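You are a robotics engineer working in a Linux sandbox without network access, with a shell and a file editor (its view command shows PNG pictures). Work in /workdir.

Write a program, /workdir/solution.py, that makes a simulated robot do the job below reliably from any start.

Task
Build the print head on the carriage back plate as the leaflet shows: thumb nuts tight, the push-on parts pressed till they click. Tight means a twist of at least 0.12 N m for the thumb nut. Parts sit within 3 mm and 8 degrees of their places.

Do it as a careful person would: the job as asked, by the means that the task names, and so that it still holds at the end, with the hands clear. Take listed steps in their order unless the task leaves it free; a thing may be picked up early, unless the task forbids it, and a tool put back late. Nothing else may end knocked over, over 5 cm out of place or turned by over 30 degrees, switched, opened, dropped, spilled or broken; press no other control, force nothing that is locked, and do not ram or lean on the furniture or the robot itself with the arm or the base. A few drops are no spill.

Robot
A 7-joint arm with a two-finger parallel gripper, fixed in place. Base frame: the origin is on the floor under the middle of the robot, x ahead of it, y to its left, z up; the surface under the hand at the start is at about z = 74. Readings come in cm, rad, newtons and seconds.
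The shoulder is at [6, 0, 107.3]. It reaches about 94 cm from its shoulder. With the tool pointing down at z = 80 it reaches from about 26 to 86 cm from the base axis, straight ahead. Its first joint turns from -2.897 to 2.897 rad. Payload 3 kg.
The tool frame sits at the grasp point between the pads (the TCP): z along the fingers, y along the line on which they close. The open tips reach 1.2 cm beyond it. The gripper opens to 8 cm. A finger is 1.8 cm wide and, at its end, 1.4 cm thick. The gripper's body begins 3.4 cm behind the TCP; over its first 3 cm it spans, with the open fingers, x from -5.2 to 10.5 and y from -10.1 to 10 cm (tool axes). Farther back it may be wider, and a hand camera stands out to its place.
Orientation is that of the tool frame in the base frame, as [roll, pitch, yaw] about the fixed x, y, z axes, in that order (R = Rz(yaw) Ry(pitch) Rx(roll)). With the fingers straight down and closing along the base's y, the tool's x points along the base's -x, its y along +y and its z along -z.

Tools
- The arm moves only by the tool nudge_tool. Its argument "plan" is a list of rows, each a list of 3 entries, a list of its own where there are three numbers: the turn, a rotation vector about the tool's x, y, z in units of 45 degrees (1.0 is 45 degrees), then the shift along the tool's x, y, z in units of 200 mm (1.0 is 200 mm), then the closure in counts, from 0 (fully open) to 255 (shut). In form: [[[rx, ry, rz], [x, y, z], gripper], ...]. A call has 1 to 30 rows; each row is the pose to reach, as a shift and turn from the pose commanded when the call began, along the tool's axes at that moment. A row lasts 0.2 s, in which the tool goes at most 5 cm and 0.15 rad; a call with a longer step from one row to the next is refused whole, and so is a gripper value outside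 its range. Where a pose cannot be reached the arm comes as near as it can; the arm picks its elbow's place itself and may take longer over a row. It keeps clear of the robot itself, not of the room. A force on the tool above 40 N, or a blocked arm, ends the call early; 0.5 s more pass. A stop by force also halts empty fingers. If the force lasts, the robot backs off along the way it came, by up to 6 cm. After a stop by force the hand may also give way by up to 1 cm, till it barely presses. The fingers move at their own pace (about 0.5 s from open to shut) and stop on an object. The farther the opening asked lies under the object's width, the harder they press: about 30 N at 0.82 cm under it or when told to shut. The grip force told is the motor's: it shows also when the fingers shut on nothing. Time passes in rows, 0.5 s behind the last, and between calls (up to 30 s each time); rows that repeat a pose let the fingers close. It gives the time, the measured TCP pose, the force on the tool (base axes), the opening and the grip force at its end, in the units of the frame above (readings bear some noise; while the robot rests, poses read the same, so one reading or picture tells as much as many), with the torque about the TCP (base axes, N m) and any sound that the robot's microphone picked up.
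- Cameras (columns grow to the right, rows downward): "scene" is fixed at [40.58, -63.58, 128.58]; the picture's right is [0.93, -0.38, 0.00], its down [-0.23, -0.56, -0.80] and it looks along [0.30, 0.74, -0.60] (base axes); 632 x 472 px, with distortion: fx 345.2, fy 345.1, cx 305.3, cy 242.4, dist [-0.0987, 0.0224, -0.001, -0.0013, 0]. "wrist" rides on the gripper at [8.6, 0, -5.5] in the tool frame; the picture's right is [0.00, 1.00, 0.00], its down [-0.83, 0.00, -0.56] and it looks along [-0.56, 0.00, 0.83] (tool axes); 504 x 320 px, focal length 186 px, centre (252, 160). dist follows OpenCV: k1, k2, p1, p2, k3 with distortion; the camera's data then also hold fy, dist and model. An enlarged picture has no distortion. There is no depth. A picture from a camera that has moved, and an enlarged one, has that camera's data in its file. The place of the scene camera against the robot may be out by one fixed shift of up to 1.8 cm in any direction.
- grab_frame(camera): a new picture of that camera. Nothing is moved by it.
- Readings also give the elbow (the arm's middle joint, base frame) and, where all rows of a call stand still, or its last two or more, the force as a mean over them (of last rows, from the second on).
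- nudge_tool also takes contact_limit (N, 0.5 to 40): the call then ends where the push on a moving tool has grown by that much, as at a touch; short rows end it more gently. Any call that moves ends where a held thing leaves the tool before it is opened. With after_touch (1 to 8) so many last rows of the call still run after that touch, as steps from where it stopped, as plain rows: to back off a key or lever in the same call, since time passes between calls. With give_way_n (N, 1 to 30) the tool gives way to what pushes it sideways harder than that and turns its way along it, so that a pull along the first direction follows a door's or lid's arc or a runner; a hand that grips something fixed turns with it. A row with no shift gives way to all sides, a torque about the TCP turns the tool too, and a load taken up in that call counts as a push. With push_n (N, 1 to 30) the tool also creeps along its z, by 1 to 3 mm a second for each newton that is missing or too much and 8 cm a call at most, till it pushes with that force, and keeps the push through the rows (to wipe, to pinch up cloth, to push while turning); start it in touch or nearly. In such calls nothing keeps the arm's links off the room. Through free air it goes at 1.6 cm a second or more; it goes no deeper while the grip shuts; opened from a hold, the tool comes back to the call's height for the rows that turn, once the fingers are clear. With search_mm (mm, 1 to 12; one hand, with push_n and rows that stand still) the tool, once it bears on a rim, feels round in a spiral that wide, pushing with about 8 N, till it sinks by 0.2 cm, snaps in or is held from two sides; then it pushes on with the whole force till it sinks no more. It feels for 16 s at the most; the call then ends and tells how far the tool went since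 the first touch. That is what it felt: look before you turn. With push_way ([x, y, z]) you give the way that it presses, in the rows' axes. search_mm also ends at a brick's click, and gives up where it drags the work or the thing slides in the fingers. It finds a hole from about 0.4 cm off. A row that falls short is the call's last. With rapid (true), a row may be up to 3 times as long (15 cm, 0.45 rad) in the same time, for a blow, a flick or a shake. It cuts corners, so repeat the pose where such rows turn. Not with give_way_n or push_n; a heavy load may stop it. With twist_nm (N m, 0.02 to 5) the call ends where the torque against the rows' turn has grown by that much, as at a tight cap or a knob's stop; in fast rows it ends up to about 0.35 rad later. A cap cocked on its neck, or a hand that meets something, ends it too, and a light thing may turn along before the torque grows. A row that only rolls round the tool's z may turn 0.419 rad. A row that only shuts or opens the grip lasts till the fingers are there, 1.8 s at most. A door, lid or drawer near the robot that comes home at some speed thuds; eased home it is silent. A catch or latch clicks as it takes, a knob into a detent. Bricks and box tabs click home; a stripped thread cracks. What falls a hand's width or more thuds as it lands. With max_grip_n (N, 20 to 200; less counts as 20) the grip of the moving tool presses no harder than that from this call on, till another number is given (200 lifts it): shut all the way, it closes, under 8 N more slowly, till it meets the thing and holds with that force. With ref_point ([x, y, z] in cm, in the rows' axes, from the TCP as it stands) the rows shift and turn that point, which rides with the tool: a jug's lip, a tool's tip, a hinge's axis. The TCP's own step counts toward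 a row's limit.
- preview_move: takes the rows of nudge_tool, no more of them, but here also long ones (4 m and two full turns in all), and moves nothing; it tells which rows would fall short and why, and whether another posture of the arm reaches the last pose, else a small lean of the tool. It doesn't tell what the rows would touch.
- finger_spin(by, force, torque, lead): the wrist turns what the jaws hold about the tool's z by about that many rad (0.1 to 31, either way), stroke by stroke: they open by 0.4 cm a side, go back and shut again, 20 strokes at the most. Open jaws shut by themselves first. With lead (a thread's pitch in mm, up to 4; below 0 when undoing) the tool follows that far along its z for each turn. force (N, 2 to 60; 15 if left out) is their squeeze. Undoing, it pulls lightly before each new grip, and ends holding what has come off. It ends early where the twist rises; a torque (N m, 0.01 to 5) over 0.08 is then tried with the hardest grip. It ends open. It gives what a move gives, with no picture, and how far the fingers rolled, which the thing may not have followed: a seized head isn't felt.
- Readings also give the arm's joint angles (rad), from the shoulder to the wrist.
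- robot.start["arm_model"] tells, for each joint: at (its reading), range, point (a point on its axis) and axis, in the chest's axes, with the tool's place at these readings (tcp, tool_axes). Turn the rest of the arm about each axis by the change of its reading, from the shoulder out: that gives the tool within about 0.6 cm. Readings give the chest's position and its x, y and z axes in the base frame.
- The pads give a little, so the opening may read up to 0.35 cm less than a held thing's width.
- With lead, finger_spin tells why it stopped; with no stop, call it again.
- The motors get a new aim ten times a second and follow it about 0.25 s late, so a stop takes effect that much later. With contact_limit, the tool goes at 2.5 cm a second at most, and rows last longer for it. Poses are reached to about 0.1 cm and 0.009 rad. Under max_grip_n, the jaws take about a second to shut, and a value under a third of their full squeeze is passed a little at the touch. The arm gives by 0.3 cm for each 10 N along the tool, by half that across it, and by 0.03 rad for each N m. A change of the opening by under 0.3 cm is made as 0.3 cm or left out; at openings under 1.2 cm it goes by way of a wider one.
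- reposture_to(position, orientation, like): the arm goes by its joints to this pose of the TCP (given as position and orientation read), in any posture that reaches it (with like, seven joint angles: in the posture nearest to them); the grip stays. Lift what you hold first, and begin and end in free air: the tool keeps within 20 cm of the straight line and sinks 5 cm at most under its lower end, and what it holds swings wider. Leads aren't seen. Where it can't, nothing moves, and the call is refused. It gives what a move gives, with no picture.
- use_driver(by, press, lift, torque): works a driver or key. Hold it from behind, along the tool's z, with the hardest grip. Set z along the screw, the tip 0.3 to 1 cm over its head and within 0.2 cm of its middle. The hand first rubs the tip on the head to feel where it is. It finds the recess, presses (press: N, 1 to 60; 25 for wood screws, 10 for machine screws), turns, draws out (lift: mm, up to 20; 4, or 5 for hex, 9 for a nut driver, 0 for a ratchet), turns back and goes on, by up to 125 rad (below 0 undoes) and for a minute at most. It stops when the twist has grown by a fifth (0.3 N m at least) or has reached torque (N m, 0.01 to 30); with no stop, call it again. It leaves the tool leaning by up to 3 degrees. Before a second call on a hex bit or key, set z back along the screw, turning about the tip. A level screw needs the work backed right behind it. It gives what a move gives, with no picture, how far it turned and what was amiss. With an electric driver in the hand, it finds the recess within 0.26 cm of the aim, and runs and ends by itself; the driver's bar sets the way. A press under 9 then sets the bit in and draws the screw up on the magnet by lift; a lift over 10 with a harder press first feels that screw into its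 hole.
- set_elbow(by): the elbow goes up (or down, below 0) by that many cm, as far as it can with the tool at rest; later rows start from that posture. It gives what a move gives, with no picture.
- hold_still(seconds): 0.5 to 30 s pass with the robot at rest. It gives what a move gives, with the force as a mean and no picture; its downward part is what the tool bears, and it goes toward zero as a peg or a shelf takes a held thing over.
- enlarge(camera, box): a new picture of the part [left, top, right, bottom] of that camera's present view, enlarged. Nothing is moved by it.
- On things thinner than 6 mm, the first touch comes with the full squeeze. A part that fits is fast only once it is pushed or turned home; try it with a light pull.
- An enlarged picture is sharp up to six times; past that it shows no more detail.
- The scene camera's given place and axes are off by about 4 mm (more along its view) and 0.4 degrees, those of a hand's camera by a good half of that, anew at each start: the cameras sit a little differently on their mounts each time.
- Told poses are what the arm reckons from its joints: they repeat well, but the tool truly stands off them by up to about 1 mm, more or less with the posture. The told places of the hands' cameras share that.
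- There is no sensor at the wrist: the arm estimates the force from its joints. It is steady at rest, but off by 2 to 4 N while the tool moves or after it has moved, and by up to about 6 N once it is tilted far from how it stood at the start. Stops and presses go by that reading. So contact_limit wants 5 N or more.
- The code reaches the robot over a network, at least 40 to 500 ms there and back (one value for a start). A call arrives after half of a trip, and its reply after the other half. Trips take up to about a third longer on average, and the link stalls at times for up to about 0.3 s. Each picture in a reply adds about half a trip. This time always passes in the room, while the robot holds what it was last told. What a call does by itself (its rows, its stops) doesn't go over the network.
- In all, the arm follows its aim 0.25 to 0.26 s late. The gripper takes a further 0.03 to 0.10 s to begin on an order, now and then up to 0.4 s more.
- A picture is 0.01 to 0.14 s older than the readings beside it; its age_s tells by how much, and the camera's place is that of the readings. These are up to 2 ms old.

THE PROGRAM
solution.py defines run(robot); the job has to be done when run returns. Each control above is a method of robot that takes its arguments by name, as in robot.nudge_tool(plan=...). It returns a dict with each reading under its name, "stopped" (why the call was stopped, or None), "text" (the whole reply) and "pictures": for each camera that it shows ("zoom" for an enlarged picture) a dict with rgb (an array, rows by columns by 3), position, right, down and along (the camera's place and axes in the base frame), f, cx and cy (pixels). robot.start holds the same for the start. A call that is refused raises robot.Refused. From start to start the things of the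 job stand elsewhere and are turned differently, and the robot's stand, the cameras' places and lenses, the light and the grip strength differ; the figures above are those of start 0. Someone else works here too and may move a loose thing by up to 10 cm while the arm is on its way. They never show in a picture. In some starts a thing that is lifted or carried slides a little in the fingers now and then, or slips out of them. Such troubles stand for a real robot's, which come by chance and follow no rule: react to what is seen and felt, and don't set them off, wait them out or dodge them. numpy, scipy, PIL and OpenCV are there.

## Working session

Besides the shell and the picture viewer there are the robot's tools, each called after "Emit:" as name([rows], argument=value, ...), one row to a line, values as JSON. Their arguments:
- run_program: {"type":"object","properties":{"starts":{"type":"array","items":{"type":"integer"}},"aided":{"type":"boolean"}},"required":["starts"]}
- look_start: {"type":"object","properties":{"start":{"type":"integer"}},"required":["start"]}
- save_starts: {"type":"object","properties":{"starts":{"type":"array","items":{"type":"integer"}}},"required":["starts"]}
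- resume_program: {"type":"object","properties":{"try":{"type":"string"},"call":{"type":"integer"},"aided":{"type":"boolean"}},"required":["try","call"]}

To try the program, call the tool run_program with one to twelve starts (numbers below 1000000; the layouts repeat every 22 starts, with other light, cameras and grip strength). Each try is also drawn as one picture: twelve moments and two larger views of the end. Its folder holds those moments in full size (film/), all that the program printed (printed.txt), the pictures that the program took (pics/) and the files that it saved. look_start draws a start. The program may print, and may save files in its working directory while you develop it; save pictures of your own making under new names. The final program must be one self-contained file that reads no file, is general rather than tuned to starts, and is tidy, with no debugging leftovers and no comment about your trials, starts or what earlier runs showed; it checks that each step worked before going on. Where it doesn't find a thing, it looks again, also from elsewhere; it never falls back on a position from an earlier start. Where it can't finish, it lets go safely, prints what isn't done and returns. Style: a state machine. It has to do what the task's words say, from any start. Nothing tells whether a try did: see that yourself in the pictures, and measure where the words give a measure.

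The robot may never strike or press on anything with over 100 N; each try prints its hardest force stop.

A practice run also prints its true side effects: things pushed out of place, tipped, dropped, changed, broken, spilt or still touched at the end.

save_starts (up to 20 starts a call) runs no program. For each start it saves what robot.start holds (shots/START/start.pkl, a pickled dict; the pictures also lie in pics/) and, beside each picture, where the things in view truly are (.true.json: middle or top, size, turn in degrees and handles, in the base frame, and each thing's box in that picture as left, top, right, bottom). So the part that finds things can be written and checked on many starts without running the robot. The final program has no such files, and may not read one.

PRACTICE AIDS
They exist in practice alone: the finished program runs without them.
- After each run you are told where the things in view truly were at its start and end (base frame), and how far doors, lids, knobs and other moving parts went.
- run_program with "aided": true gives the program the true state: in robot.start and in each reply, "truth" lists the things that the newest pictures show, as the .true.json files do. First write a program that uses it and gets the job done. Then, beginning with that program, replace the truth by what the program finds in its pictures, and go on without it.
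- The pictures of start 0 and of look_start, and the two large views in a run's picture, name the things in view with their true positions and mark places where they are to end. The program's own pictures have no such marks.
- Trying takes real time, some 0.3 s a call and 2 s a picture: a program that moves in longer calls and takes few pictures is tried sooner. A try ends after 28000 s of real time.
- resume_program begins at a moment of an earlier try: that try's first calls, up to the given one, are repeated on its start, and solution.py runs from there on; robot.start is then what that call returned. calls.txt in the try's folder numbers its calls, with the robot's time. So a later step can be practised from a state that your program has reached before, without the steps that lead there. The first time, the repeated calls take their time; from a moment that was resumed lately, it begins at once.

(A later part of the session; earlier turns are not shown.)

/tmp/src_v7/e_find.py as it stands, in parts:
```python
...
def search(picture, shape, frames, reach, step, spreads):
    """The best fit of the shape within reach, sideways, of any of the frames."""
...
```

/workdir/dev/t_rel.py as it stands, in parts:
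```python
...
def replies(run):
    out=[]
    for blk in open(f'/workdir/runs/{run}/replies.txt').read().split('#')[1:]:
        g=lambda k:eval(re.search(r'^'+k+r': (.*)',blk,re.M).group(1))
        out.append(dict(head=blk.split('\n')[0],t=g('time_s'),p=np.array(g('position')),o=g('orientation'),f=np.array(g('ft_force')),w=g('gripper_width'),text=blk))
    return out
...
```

```bash
cd /workdir; sed -n 440,503p runs/035_start162/replies.txt | grep -E "^(#|stopped|time|position|ft_force|gripper|grasp|wrist)"; sed -n '/^7[0-9] /,/^9[5-9] /p' runs/035_start162/log.txt | cut -c1-170; grep -E "^(7[4-9]|8|9[0-3])[0-9]+ " runs/035_start142/log.txt | grep -v scan | cut -c1-190; grep -B3 -A1 "push touch" runs/035_start{139,171,162,167}/log.txt | grep CHECK | cut -c1-150
```

```text
gripper_width: 1.06
grasp_force: 35.8
#59 nudge_tool {'plan': 1}
time_s: 84.6
position: [63.92, 6.93, 80.65]
ft_force: [0.0, 0.4, 0.5]
wrist_torque: [-0.02, -0.01, 0.1]
gripper_width: 1.06
grasp_force: 36.3
#60 nudge_tool {'plan': 20, 'contact_limit': 10}
time_s: 89.3
position: [64.0, 6.99, 76.36]
ft_force: [-0.8, 0.4, 2.6]
wrist_torque: [-0.01, -0.03, 0.04]
gripper_width: 1.06
grasp_force: 35.5
#61 nudge_tool {'plan': 1, 'max_grip_n': 100}
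time_s: 90.3
position: [63.96, 6.99, 76.29]
ft_force: [-0.8, -0.2, -1.0]
wrist_torque: [0.01, -0.01, -0.05]
gripper_width: 1.66
grasp_force: 0.0
stopped in row 1: the force on the tool passed its limit at 40 N (the readings are from after the stop); the commanded pose is now the measured one
#62 nudge_tool {'plan': 1, 'max_grip_n': 100}
time_s: 91.2
position: [63.98, 6.98, 76.31]
ft_force: [-0.7, -0.2, -1.2]
wrist_torque: [0.0, -0.01, -0.06]
gripper_width: 1.66
grasp_force: 0.1
70 lower -0.06 of 4.02 [.02 -.00 -.06 .002 -.001 -.001] [-.60 -.90 5.30]  
73 base back plate 0.91 [64.00] [-.06 -.06 .00 -.000 -.000 -.000] #13
73 CHECK spacer 0.82 [71.00] [.01 -.05 .08 .004 .004 -.000] #14
-- call 49 real 75
73 approach spacer [61.64 35.91 74.50] seat [.00 -.00 1.00] 1.31 0.00 0 1.40
76 close look 0.76 [.00 .08 .00 .000 -.000 -.000] #15
80 gripped 1.06 36.30 [.03 .00 -.03 -.002 .001 -.005]
83 held 0.98 [.01 -.00 -.01 -.000 -.001 -.000] [.03 .02 .00] #16
83 base back plate 0.96 [50.00] [.03 .03 -.00 .000 -.000 -.000] #17
85 over [-.03 -.01 -.16 -.000 .002 .003]
89 lower -0.08 of 4.02 [.05 .05 -.08 -.000 .002 .003] [-.80 .40 2.60]  
92 base back plate 0.89 [64.00] [-.04 -.01 -.00 -.000 -.000 -.000] #18
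92 CHECK spacer 0.88 [48.00] [.04 .05 -.06 .009 -.006 -.000] #19
-- call 64 real 94
92 approach spacer [52.30 8.71 74.50] seat [.00 .00 1.00] 0.26 0.00 0 1.40
95 close look 0.20 [.94 -.85 .00 .000 .000 .000] #20
82 gripped 1.06 29.10 [.01 .03 .06 -.000 .002 -.002]
85 held 1.00 [-.01 -.00 -.01 -.000 -.000 -.000] [.03 .02 .00] #13
85 base back plate 0.92 [49.00] [-.01 .01 -.00 .000 -.000 .000] #14
87 over [-.01 -.00 -.02 .002 -.001 -.001]
740 base back plate 0.00 [.00] [-.24 -.24 .00 .000 .000 .000] #82
740 CHECK thumb nut 0.93 [141.00] [-.02 -.00 .06 .009 -.006 .000] #83
740 approach hot end [29.96 78.71 75.08] shift [-.00 -.00 1.00] -2.08 -0.28 0.87 1.00
745 close look 0.81 [.16 .08 -.01 .000 -.001 .002] #84
750 gripped 2.14 29.10 [.05 -.02 .01 -.000 -.004 -.002]
757 ! stopped in row 22: the held thing left the tool; the commanded pose is now the measured one
757 LOST hot end [28.31 54.59 79.40] rel [19.83 -5.93 5.37] from [28.17 78.42 75.78]  row 22: the held thing left the tool
763 base front plate 0.86 [646.00] [-.13 -.15 -.01 -.000 .000 .015] #86
763 approach hot end [26.88 56.16 75.08] seat [-.00 -.00 1.00] -4.35 0.00 0 0.60
767 close look 0.85 [-.03 .07 -.03 -.001 -.000 -.003] #87
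773 gripped 2.18 29.10 [.04 -.02 -.03 -.003 .001 .001]
779 held 0.82 [.03 .01 -.01 .000 .003 .002] [.01 .01 .00] #88
782 over [.01 .10 .01 -.000 .001 .002]
786 lower 0.02 of 1.30 [-.00 .02 .02 .004 .002 .003] [1.60 .70 4.00]  
788 base front plate 0.82 [664.00] [-.05 .06 -.04 .000 .000 .003] #89
788 CHECK hot end 0.83 [824.00] [.04 -.02 -.06 -.001 -.006 .000] #90
788 approach clamp [13.45 71.74 74.47] shift [-.00 1.00 -.00] 1.46 -0.14 0 0.60
798 close look 0.94 [-.08 .15 .05 -.001 .001 -.003] #91
805 gripped 4.48 28.80 [.03 .02 -.01 .003 -.002 .003]
812 held 0.74 [.01 .00 .08 .001 .001 -.001] [.01 .01 .00] #92
816 set down [.48 46.50 75.42] True 1.73 0.05 [1.20 .70 -.30] [.01 1.00 -.00]
818 approach clamp [.53 46.54 74.47] right [-.00 1.00 .00] -3.03 -0.87 0 1.40
820 close look 0.79 [.02 .24 .03 -.001 .001 -.008] #93
826 gripped 4.48 28.80 [-.04 -.03 -.03 -.002 -.004 -.002]
837 held 0.90 [-.07 -.00 .00 .001 -.039 -.002] [.02 .01 .01] #94
839 set down [.48 46.50 76.36] False 1.85 1.18 [.30 -2.40 .80] [-.01 .13 .99]
842 approach clamp [1.31 46.87 75.29] seat [.00 -.00 1.00] 3.52 0.00 0 1.40
850 close look 0.48 [-.40 -.19 .01 .001 -.001 -.014] #95
850 lies otherwise 0.94 152.05 -0.07 [.44 .17 .45 2.08 .790 -2.22] #96
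850 approach clamp [.15 46.39 74.46] shift [.00 1.00 -.00] -4.35 0.00 0 1.40
854 close look 0.89 [-.01 -.08 -.01 -.004 -.001 -.006] #97
860 gripped 2.53 29.30 [-.01 -.06 .05 .001 -.001 -.004]
863 held 0.67 [-.01 .01 -.06 -.001 .002 -.002] [.03 .02 .00] #98
866 set down [.48 46.50 75.42] True 1.87 -0.05 [1.90 -.50 .70] [.01 1.00 .00]
869 approach clamp [.25 48.24 74.47] right [.00 1.00 .00] -3.01 -0.87 0 1.40
874 close look 0.78 [.04 .05 .04 -.000 .001 -.001] #99
880 gripped 4.48 28.80 [.00 -.02 .01 .000 -.000 -.000]
891 held 0.94 [-.19 .01 .13 -.001 -.051 .001] [.02 .01 .01] #100
893 set down [.48 46.50 76.32] False 1.78 1.26 [1.40 -1.20 -.20] [-.00 .13 .99]
895 approach clamp [1.47 46.91 75.29] seat [-.00 .00 1.00] 3.52 0.00 0 1.40
903 close look 0.47 [-.13 -.07 .02 .000 -.000 .005] #101
903 lies otherwise 0.96 159.60 -0.08 [.50 .21 .45 -2.06 -.826 2.22] #102
903 approach clamp [.64 46.57 74.46] shift [.00 1.00 -.00] -4.33 0.00 0 1.40
908 close look 0.90 [-.01 -.02 -.00 -.003 -.001 -.003] #103
914 gripped 2.53 28.50 [.02 .02 .03 .004 -.004 .002]
916 held 0.73 [.02 .00 -.05 -.000 .001 -.003] [.03 .02 .00] #104
920 set down [.48 46.50 75.40] True 1.84 -0.05 [1.30 .10 -.50] [.01 1.00 .00]
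922 approach clamp [.26 48.12 74.47] right [.00 1.00 .00] -3.02 -0.87 0 1.40
927 close look 0.79 [.06 .02 .02 -.000 .001 -.002] #105
933 gripped 4.48 28.40 [-.05 -.03 -.00 -.001 -.000 .002]
runs/035_start139/log.txt-116 CHECK spacer 0.93 [67.00] [-.04 .04 2.52 .007 .003 -.000] #25
runs/035_start139/log.txt-142 CHECK spacer 0.94 [66.00] [-.02 .04 2.56 .012 -.001 -.000] #32
runs/035_start139/log.txt-164 CHECK wheel 0.96 [273.00] [.04 .04 1.51 .008 .001 -.000] #39
runs/035_start171/log.txt-80 CHECK spacer 0.97 [69.00] [.03 -.01 2.50 .002 .004 -.000] #18
runs/035_start162/log.txt-134 CHECK spacer 0.92 [73.00] [-.02 -.05 2.52 .009 -.008 -.000] #31
runs/035_start167/log.txt-246 CHECK wheel 0.96 [271.00] [-.02 .02 1.55 -.013 .004 .000] #52
```

```bash
cd /workdir; grep -E "^(9[3-9]|10[0-2])[0-9] " runs/035_start142/log.txt | grep -v scan | cut -c1-190 | head -20; python3 - <<'EOF'
t=open('/workdir/runs/035_start142/replies.txt').read().split('#')
import re
for b in t[1:]:
    ts=float(re.search(r'time_s: ([\d.]+)',b).group(1))
    if 826<ts<842 or 934<ts<950: print('#'+'\n'.join(l[:260] for l in b.split('\n') if not l.startswith(('chest','wrist_t','grasp','elbow','gripper','joints allow'))))
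EOF
grep -c "out of reach" runs/035*/replies.txt
```

```text
933 gripped 4.48 28.40 [-.05 -.03 -.00 -.001 -.000 .002]
944 held 0.82 [-.02 .00 -.04 .001 -.001 -.001] [.01 .01 .00] #106
947 set down [.48 46.50 76.38] False 1.83 1.03 [.50 .00 .10] [-.00 .17 .99]
949 approach clamp [1.36 46.85 75.29] seat [-.00 -.00 1.00] 3.52 0.00 0 1.40
957 close look 0.96 [-.26 -.13 -.03 -.001 .002 .002] #107
963 gripped 4.45 29.10 [.08 .05 -.01 .001 .002 .000]
968 held 0.97 [.05 .00 .21 .000 .016 -.001] [.02 .01 .01] #108
968 base front plate 0.84 [225.00] [.05 -.02 .00 -.000 -.000 .004] #109
971 over [-.01 -.00 -.03 -.007 -.002 -.006]
975 lower 0.11 of 1.20 [.00 .06 .11 -.008 -.002 -.006] [.80 .00 6.20]  
976 ! heard: snap
978 press 23 -0.02 [-.01 .14 -.02 .004 -.000 -.006] [.00 .80 7.90]  
981 base front plate 0.80 [51.00] [.03 .01 .00 .000 .000 -.001] #110
981 CHECK clamp 0.92 [208.00] [-.01 .02 -.00 -.013 -.001 -.006] #111
981 approach yellow duct [41.35 63.10 75.10] shift [.00 -.00 1.00] 0.75 0.14 0 0.60
986 close look 1.00 [.07 .17 -.03 -.002 -.001 -.031] #112
991 gripped 1.38 29.20 [.04 -.00 -.01 .002 -.000 .001]
995 held 0.98 [.02 .00 -.02 -.000 .000 .000] [.02 .01 .00] #113
999 set down [28.48 54.50 76.94] True 1.82 -0.06 [.30 .10 1.30] [-.01 .00 1.00]
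1002 approach yellow duct [28.41 55.73 75.10] seat [.00 -.00 1.00] -3.53 0.00 0 1.40
#383 nudge_tool {'plan': 1, 'max_grip_n': 100}
time_s: 826.1
position: [-0.27, 46.67, 75.58]
orientation: [3.138, -0.876, 0.105]
ft_force: [0.3, -2.2, 0.8]
mean force: [0.31, -2.34, 0.74]
joint angles: [1.55, 0.66, 0.401, 2.175, -1.25, 1.199, -0.316]

#384 nudge_tool {'plan': 1}
time_s: 827.4
position: [-0.24, 46.67, 79.26]
orientation: [3.138, -0.876, 0.105]
ft_force: [0.4, -0.7, 0.8]
joint angles: [1.525, 0.562, 0.433, 2.218, -1.201, 1.211, -0.37]

#385 nudge_tool {'plan': 22}
time_s: 832.7
position: [0.21, 46.59, 79.24]
orientation: [3.14, 0.054, -1.801]
ft_force: [0.3, 1.5, -3.4]
joint angles: [1.309, 0.379, 0.309, 2.489, -0.489, 0.269, 0.723]

#386 nudge_tool {'plan': 11}
time_s: 836.0
position: [0.48, 46.51, 79.17]
orientation: [-3.138, 0.525, -2.754]
ft_force: [0.0, -0.9, -0.2]
joint angles: [2.613, 0.529, -0.798, 2.484, -0.583, 0.284, 2.07]

#387 nudge_tool {'plan': 1}
time_s: 837.1
position: [0.5, 46.51, 78.16]
orientation: [-3.138, 0.524, -2.755]
ft_force: [-0.1, -1.1, 0.8]
joint angles: [2.597, 0.56, -0.778, 2.475, -0.574, 0.262, 2.077]

#389 nudge_tool {'plan': 9, 'contact_limit': 6}
time_s: 839.4
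position: [0.43, 46.53, 77.54]
orientation: [-3.138, 0.524, -2.755]
ft_force: [0.3, -2.4, 0.8]
joint angles: [2.588, 0.581, -0.766, 2.468, -0.569, 0.248, 2.08]
out of reach, approached as far as the arm can: row 3 (row 3: the arm would meet the robot's body; short by 0.5 cm and 0.0 rad)

#390 nudge_tool {'plan': 1, 'max_grip_n': 100}
time_s: 840.7
position: [0.44, 46.53, 77.55]
orientation: [-3.138, 0.524, -2.763]
ft_force: [0.6, -3.4, 1.0]
mean force: [0.53, -3.05, 0.85]
joint angles: [2.587, 0.579, -0.763, 2.466, -0.562, 0.255, 2.084]

#391 nudge_tool {'plan': 1}
time_s: 841.9
position: [0.45, 46.54, 81.5]
orientation: [3.14, 0.52, -2.761]
ft_force: [0.9, -3.0, 0.0]
joint angles: [2.646, 0.45, -0.84, 2.499, -0.604, 0.337, 2.059]

#438 nudge_tool {'plan': 1}
time_s: 934.7
position: [-0.43, 48.03, 79.22]
orientation: [3.14, -0.873, 0.124]
ft_force: [1.4, -1.6, 0.6]
joint angles: [1.433, 0.607, 0.527, 2.182, -1.258, 1.26, -0.379]

#439 nudge_tool {'plan': 22}
time_s: 940.1
position: [0.14, 46.98, 79.26]
orientation: [3.138, 0.054, -1.799]
ft_force: [-0.3, 0.9, -1.1]
joint angles: [1.196, 0.403, 0.407, 2.468, -0.597, 0.295, 0.799]

#440 nudge_tool {'plan': 11}
time_s: 943.3
position: [0.53, 46.53, 79.26]
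orientation: [-3.14, 0.525, -2.763]
ft_force: [2.0, -1.4, 0.5]
joint angles: [2.623, 0.531, -0.806, 2.485, -0.564, 0.286, 2.061]

#441 nudge_tool {'plan': 1}
time_s: 944.5
position: [0.53, 46.45, 78.13]
orientation: [-3.14, 0.524, -2.763]
ft_force: [-0.6, -0.6, -0.2]
joint angles: [2.606, 0.565, -0.785, 2.477, -0.555, 0.258, 2.07]

#443 nudge_tool {'plan': 9, 'contact_limit': 6}
time_s: 946.7
position: [0.49, 46.51, 77.41]
orientation: [-3.14, 0.524, -2.763]
ft_force: [0.5, 0.0, 0.1]
joint angles: [2.595, 0.588, -0.77, 2.47, -0.548, 0.244, 2.073]
out of reach, approached as far as the arm can: row 3 (row 3: the arm would meet the robot's body; short by 0.4 cm and 0.0 rad)

#444 nudge_tool {'plan': 1, 'max_grip_n': 100}
time_s: 948.0
position: [0.48, 46.5, 77.42]
orientation: [-3.14, 0.524, -2.763]
ft_force: [0.4, 0.0, 0.1]
mean force: [0.46, 0.0, 0.1]
joint angles: [2.595, 0.588, -0.77, 2.47, -0.548, 0.246, 2.073]

#445 nudge_tool {'plan': 1}
time_s: 949.2
position: [0.47, 46.46, 81.41]
orientation: [-3.14, 0.522, -2.761]
ft_force: [2.1, -1.0, 0.0]
joint angles: [2.658, 0.459, -0.846, 2.501, -0.585, 0.335, 2.047]

runs/035_start113/replies.txt:0
runs/035_start139/replies.txt:0
runs/035_start141/replies.txt:0
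runs/035_start142/replies.txt:3
runs/035_start162/replies.txt:0
runs/035_start167/replies.txt:0
runs/035_start171/replies.txt:0
runs/035_start6/replies.txt:0
```

```bash
cd /workdir; ls runs/035_start142/film | head -20; grep -h "out of reach" runs/0[23]*/replies.txt | sed -E 's/row [0-9]+//g; s/short by.*//' | sort | uniq -c | sort -rn | head
```

```text
00_0s.png
01_42s.png
02_93s.png
03_136s.png
04_192s.png
05_299s.png
06_420s.png
07_646s.png
08_757s.png
09_886s.png
10_1093s.png
11_1234s.png
    322 out of reach, approached as far as the arm can:  (: joint 5, 6 at its end (1 is at the shoulder); 
      7 out of reach, approached as far as the arm can:  (: joint 5, 6, 7 at its end (1 is at the shoulder); 
      5 out of reach, approached as far as the arm can:  (: joint 6, 7 at its end (1 is at the shoulder); 
      4 out of reach, approached as far as the arm can:  (: the arm would meet the robot's body; 
```

View /workdir/runs/035_start142/film.png

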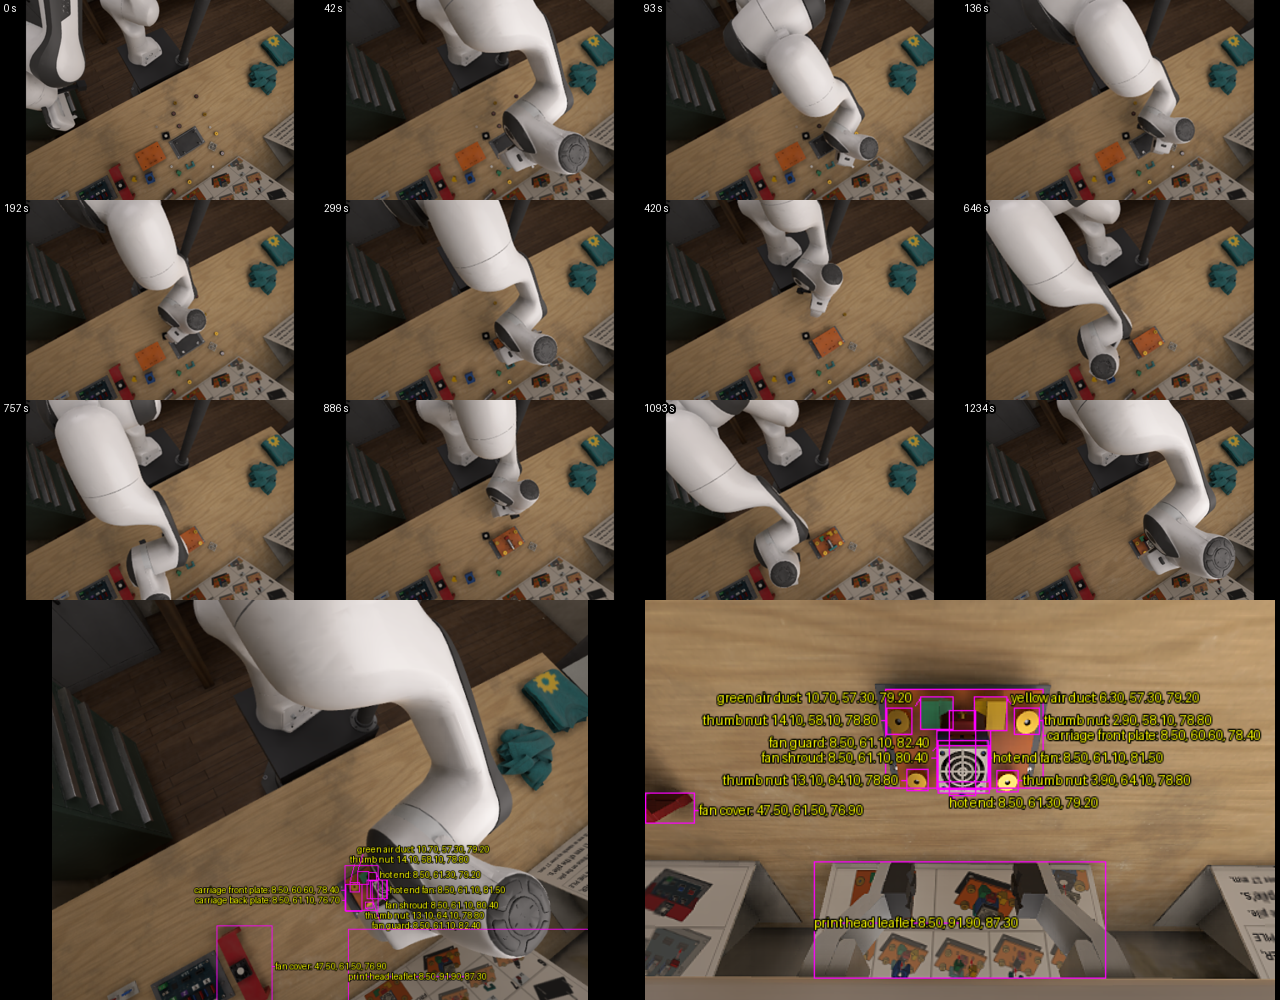

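```bash
cd /workdir; wc -l src/*; cat src/f_arm.py
```

```text
    86 src/a_geom.py
   123 src/b_shape.py
   379 src/c_parts.py
   182 src/d_fit.py
   276 src/e_find.py
   226 src/f_arm.py
   407 src/g_plan.py
   614 src/h_job.py
  2293 total


# ----------------------------------------------------------------------------------------------
# The arm and its hand camera
# ----------------------------------------------------------------------------------------------

SHOULDER = np.array([6.0, 0.0, 107.3])
DOWN = turn(Y, math.pi)
FULL_OPENING = 8.0
ROLL_MIDDLE = 0.785
LONGEST_STRETCH = 70.3
GIVE = 0.03  # cm for each N along the fingers
FIRM_GRIP = 100  # N; more than the fingers have, but they close slowly under any limit


def tool_pose(position, heading, lean=0.0):
    """Fingers down, the camera looking along the heading; a lean above zero lowers the camera's side."""
    return pose(position, Z * heading) @ turn(Y, -lean) @ DOWN


def polar(position):
    x, y = position[:2] - SHOULDER[:2]
    return np.array([math.hypot(x, y), math.atan2(y, x), position[2]])


def from_polar(radius, azimuth, z):
    return np.array([SHOULDER[0] + radius * math.cos(azimuth), radius * math.sin(azimuth), z])


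def wrist_roll(tool):
    """How far the last joint stands from the middle of its range."""
    return wrap(math.atan2(-tool[0, 1], tool[1, 1]) - polar(tool[:3, 3])[1] - ROLL_MIDDLE)


def stretch(tool):
    """How far the upper arm and the forearm have to span."""
    wrist = tool[:3, 3] - 20.7 * tool[:3, 2] - SHOULDER
    along = wrist @ tool[:3, 2]
    return math.hypot(along, norm(wrist - along * tool[:3, 2]) - 8.8)


def overlean(tool):
    """By how much the fingers point farther outward than they can without the wrist flipping over."""
    radius, azimuth, _ = polar(tool[:3, 3])
    return math.atan2(tool[:3, 2] @ direction(azimuth), max(-tool[2, 2], 0.3)) - max(0.05, 0.0127 * radius - 0.36)


def in_reach(tool):
    """Whether the arm gets there with some travel left in its joints."""
    return 22 < stretch(tool) < LONGEST_STRETCH and abs(wrist_roll(tool)) < 2.55 and overlean(tool) < 0


def path(start, end, step=4.0, turn_step=0.13):
    """Poses that lead round the shoulder from start to end, within the arm's reach and the range of its wrist."""
    first, last = polar(start[:3, 3]), polar(end[:3, 3])
    swing = wrist_roll(end) + last[1] - wrist_roll(start) - first[1]
    rest = rotvec_of(turn(Z, -swing) @ end @ inverse(start))
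    longest, farthest = max(LONGEST_STRETCH, stretch(start), stretch(end)), max(0, overlean(start), overlean(end))

    def on_the_way(done):
        tool = turn(Z, done * swing) @ pose(rotvec=done * rest) @ start
        radius, azimuth, z = first + done * (last - first)
        tool[:3, 3] = from_polar(radius, azimuth, z)
        tool = pose(rotvec=direction(azimuth + math.pi / 2) * max(overlean(tool) - farthest, 0)) @ tool
        tool[:3, 3] = from_polar(radius, azimuth, z)
        tool[:3, 3] = from_polar(radius - max(stretch(tool) - longest, 0), azimuth, z)
        return tool

    length = norm((last - first) * (1, max(first[0], last[0]), 1))
    count = max(1, math.ceil(length / step), math.ceil((abs(swing) + norm(rest)) / turn_step))
    poses, done, ahead = [start], 0.0, list(np.arange(count, 0, -1) / count)
    while ahead:
        tool = on_the_way(ahead[-1])
        change = twist_between(poses[-1], tool)
        if norm(change[:3]) > 1.2 * step or norm(change[3:]) > 1.08 * turn_step:
            ahead.append((done + ahead[-1]) / 2)
        else:
            done = ahead.pop()
            poses.append(tool)
    return poses[1:]


class Arm:
    """Moves to poses of the base frame. The robot takes steps from its commanded pose, which aim keeps track of."""

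    def __init__(self, robot):
        self.robot = robot
        self.asked_opening = FULL_OPENING
        self._read(robot.start)
        self.aim = self.tool

    def _read(self, reply):
        self.reply = reply
        self.tool = pose(reply["position"], Rotation.from_euler("xyz", reply["orientation"]).as_rotvec())
        self.opening = reply["gripper_width"]
        self.stopped = bool(reply["stopped"])
        self.clicked = any(sound in str(reply.get("heard")) for sound in ("snap", "click"))

    def follow(self, poses, openings=None, **options):
        """Runs one row for each pose; tells whether it got through all of them."""
        openings = openings or [self.asked_opening] * len(poses)
        steps = [inverse(self.aim) @ frame for frame in poses]
        rows = [
            [(rotvec_of(step) / (math.pi / 4)).tolist(), (step[:3, 3] / 20).tolist(), closure_for(opening)]
            for step, opening in zip(steps, openings)
        ]
        self._read(self.robot.nudge_tool(plan=rows, **options))
        self.asked_opening = openings[-1]
        self.aim = self.tool if self.stopped else poses[-1]
        return not self.stopped

    def move(self, target, opening=None):
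        """Goes through free air; tells whether it arrived."""
        poses = path(self.aim, target)
        for first in range(0, len(poses), 22):
            some = poses[first : first + 22]
            self.follow(some, None if opening is None else [opening] * len(some))
            error = twist_between(some[-1], self.tool)
            if self.stopped or norm(error[:3]) > 0.6 or norm(error[3:]) > 0.05:
                self.aim = self.tool
                return False
        self.aim = nudged(self.aim, error * np.where(np.abs(error) > 0.15, 1, 0.3))
        return True

    def untwist(self):
        """Goes back to the usual posture, high over the bench, if the arm has wound itself up; tells whether it had."""
        joints = self.reply["joint angles"]
        if abs(joints[2]) < 2.3 and abs(joints[4]) < 2 and joints[5] > -0.4:
            return False
        self.rise(max(TABLE + 30 - self.tool[2, 3], 0))
        azimuth = polar(self.tool[:3, 3])[1]
        tool = tool_pose(from_polar(46, azimuth, TABLE + 38), azimuth + ROLL_MIDDLE)
        angles = Rotation.from_matrix(tool[:3, :3]).as_euler("xyz").tolist()
        self._read(self.robot.reposture_to(position=tool[:3, 3].tolist(), orientation=angles, like=[azimuth, -0.3, 0, 2.2, 0, 1.1, 0]))
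        self.aim = self.tool
        return True

    def rise(self, height, opening=None):
        return self.move(shift(z=height) @ self.aim, opening)

    def descend(self, drops, limit, aside=(0, 0), up=Z):
        """Goes down in a straight line, a row for each of the drops, till it touches; tells whether it did."""
        start = shift(*aside) @ self.aim
        if not self.follow([shift(*-drop * up) @ start for drop in drops], contact_limit=limit):
            self.aim = shift(*up * ((self.tool - start)[:3, 3] @ up)) @ start
        return self.stopped

    def press(self, force, rows=5):
        """Pushes down with a force and eases off again; tells whether something clicked."""
        start = self.aim
        self.follow([start] * rows, push_n=force)
        clicked, reached = self.clicked, shift(z=self.tool[2, 3] - start[2, 3]) @ start
        self.aim = shift(z=-GIVE * max(self.reply["ft_force"][2], 0)) @ reached
        self.follow([reached])
        return clicked or self.clicked

    def grip(self, opening, force=FIRM_GRIP):
        for _ in range(3):
            if self.follow([self.aim], [opening], max_grip_n=force):
                break


def closure_for(opening):
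    return int(np.clip(round(255 * (1 - opening / FULL_OPENING)), 0, 255))


class Eye:
    def __init__(self, robot, arm):
        self.robot = robot
        self.arm = arm
        self.whole = robot.start["pictures"]["wrist"]
        self.told_mount = inverse(arm.tool) @ camera_pose(self.whole)
        self.mount = self.told_mount

    def _picture(self, data):
        fingers = (finger_shape(self.arm.opening), inverse(self.mount))
        return Picture(data, self.arm.tool, self.mount, [fingers])

    def wide(self):
        return self._picture(self.robot.grab_frame(camera="wrist")["pictures"]["wrist"])

    def enlarged(self, centre, zoom):
        size = np.array(self.whole["rgb"].shape[1::-1])
        half = size / 2 / np.clip(zoom, 1.01, 6)
        centre = np.clip(centre, half + 0.01, size - half - 0.01)
        box = np.concatenate([centre - half, centre + half]).tolist()
        return self._picture(self.robot.enlarge(camera="wrist", box=box)["pictures"]["zoom"])

    def on(self, points, margin=0.4):
        """A picture that just holds the points, with a margin in cm."""
        whole = Picture(self.whole, self.arm.tool, self.mount)
        pixels = whole.project(points) + 0.5
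        border = margin * whole.focal / norm(np.mean(points, axis=0) - whole.camera[:3, 3])
        low, high = pixels.min(axis=0) - border, pixels.max(axis=0) + border
        return self.enlarged((low + high) / 2, (whole.size / (high - low)).min())

    def calibrate(self):
        """Finds where the camera truly sits from how it sees the fingers; tells whether that worked."""
        fingers = finger_shape(FULL_OPENING)
        tips = [apply(self.arm.tool, fingers.points[fingers.points[:, 1] * side > 0]) for side in SIDES]
        sights = [(self.on(points, 0.8), fingers) for points in tips]
        for picture, _ in sights:
            picture.blockers = []

        def frames_of(state):
            return [inverse(nudged(self.told_mount, state))] * len(sights)

        offsets = lattice(0.08, (0.96, 0.96, 0.96))
        turned = -offsets @ self.told_mount[:3, :3]
        scores = sum(picture.match(fingers, inverse(self.told_mount), turned, 0.05) for picture, _ in sights)
        fit = fit_edges(sights, frames_of, [0.3] * 3 + [0.003] * 3, (*offsets[scores.argmax()], 0, 0, 0), (7, 5, 3, 2, 2))
        self.mount = nudged(self.told_mount, fit.state)
        return fit.share > 0.68

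    def refine(self, pictures, shape, frame):
        """Fits a thing and the camera's place on the hand together to pictures from several sides."""

        def frames_of(state):
            return [inverse(picture.tool @ nudged(self.mount, state[6:])) @ nudged(frame, state[:6]) for picture in pictures]

        spreads = (1, 1, 0.3, 0.002, 0.002, 0.2, 0.01, 0.01, 0.01, 0.002, 0.002, 0.002)
        fit = fit_edges([(picture, shape) for picture in pictures], frames_of, spreads, reaches=(10, 8, 6, 4, 3, 2, 2))
        fit.frame = nudged(frame, fit.state[:6])
        if fit.share > 0.6:
            self.mount = nudged(self.mount, fit.state[6:])
        return fit
```

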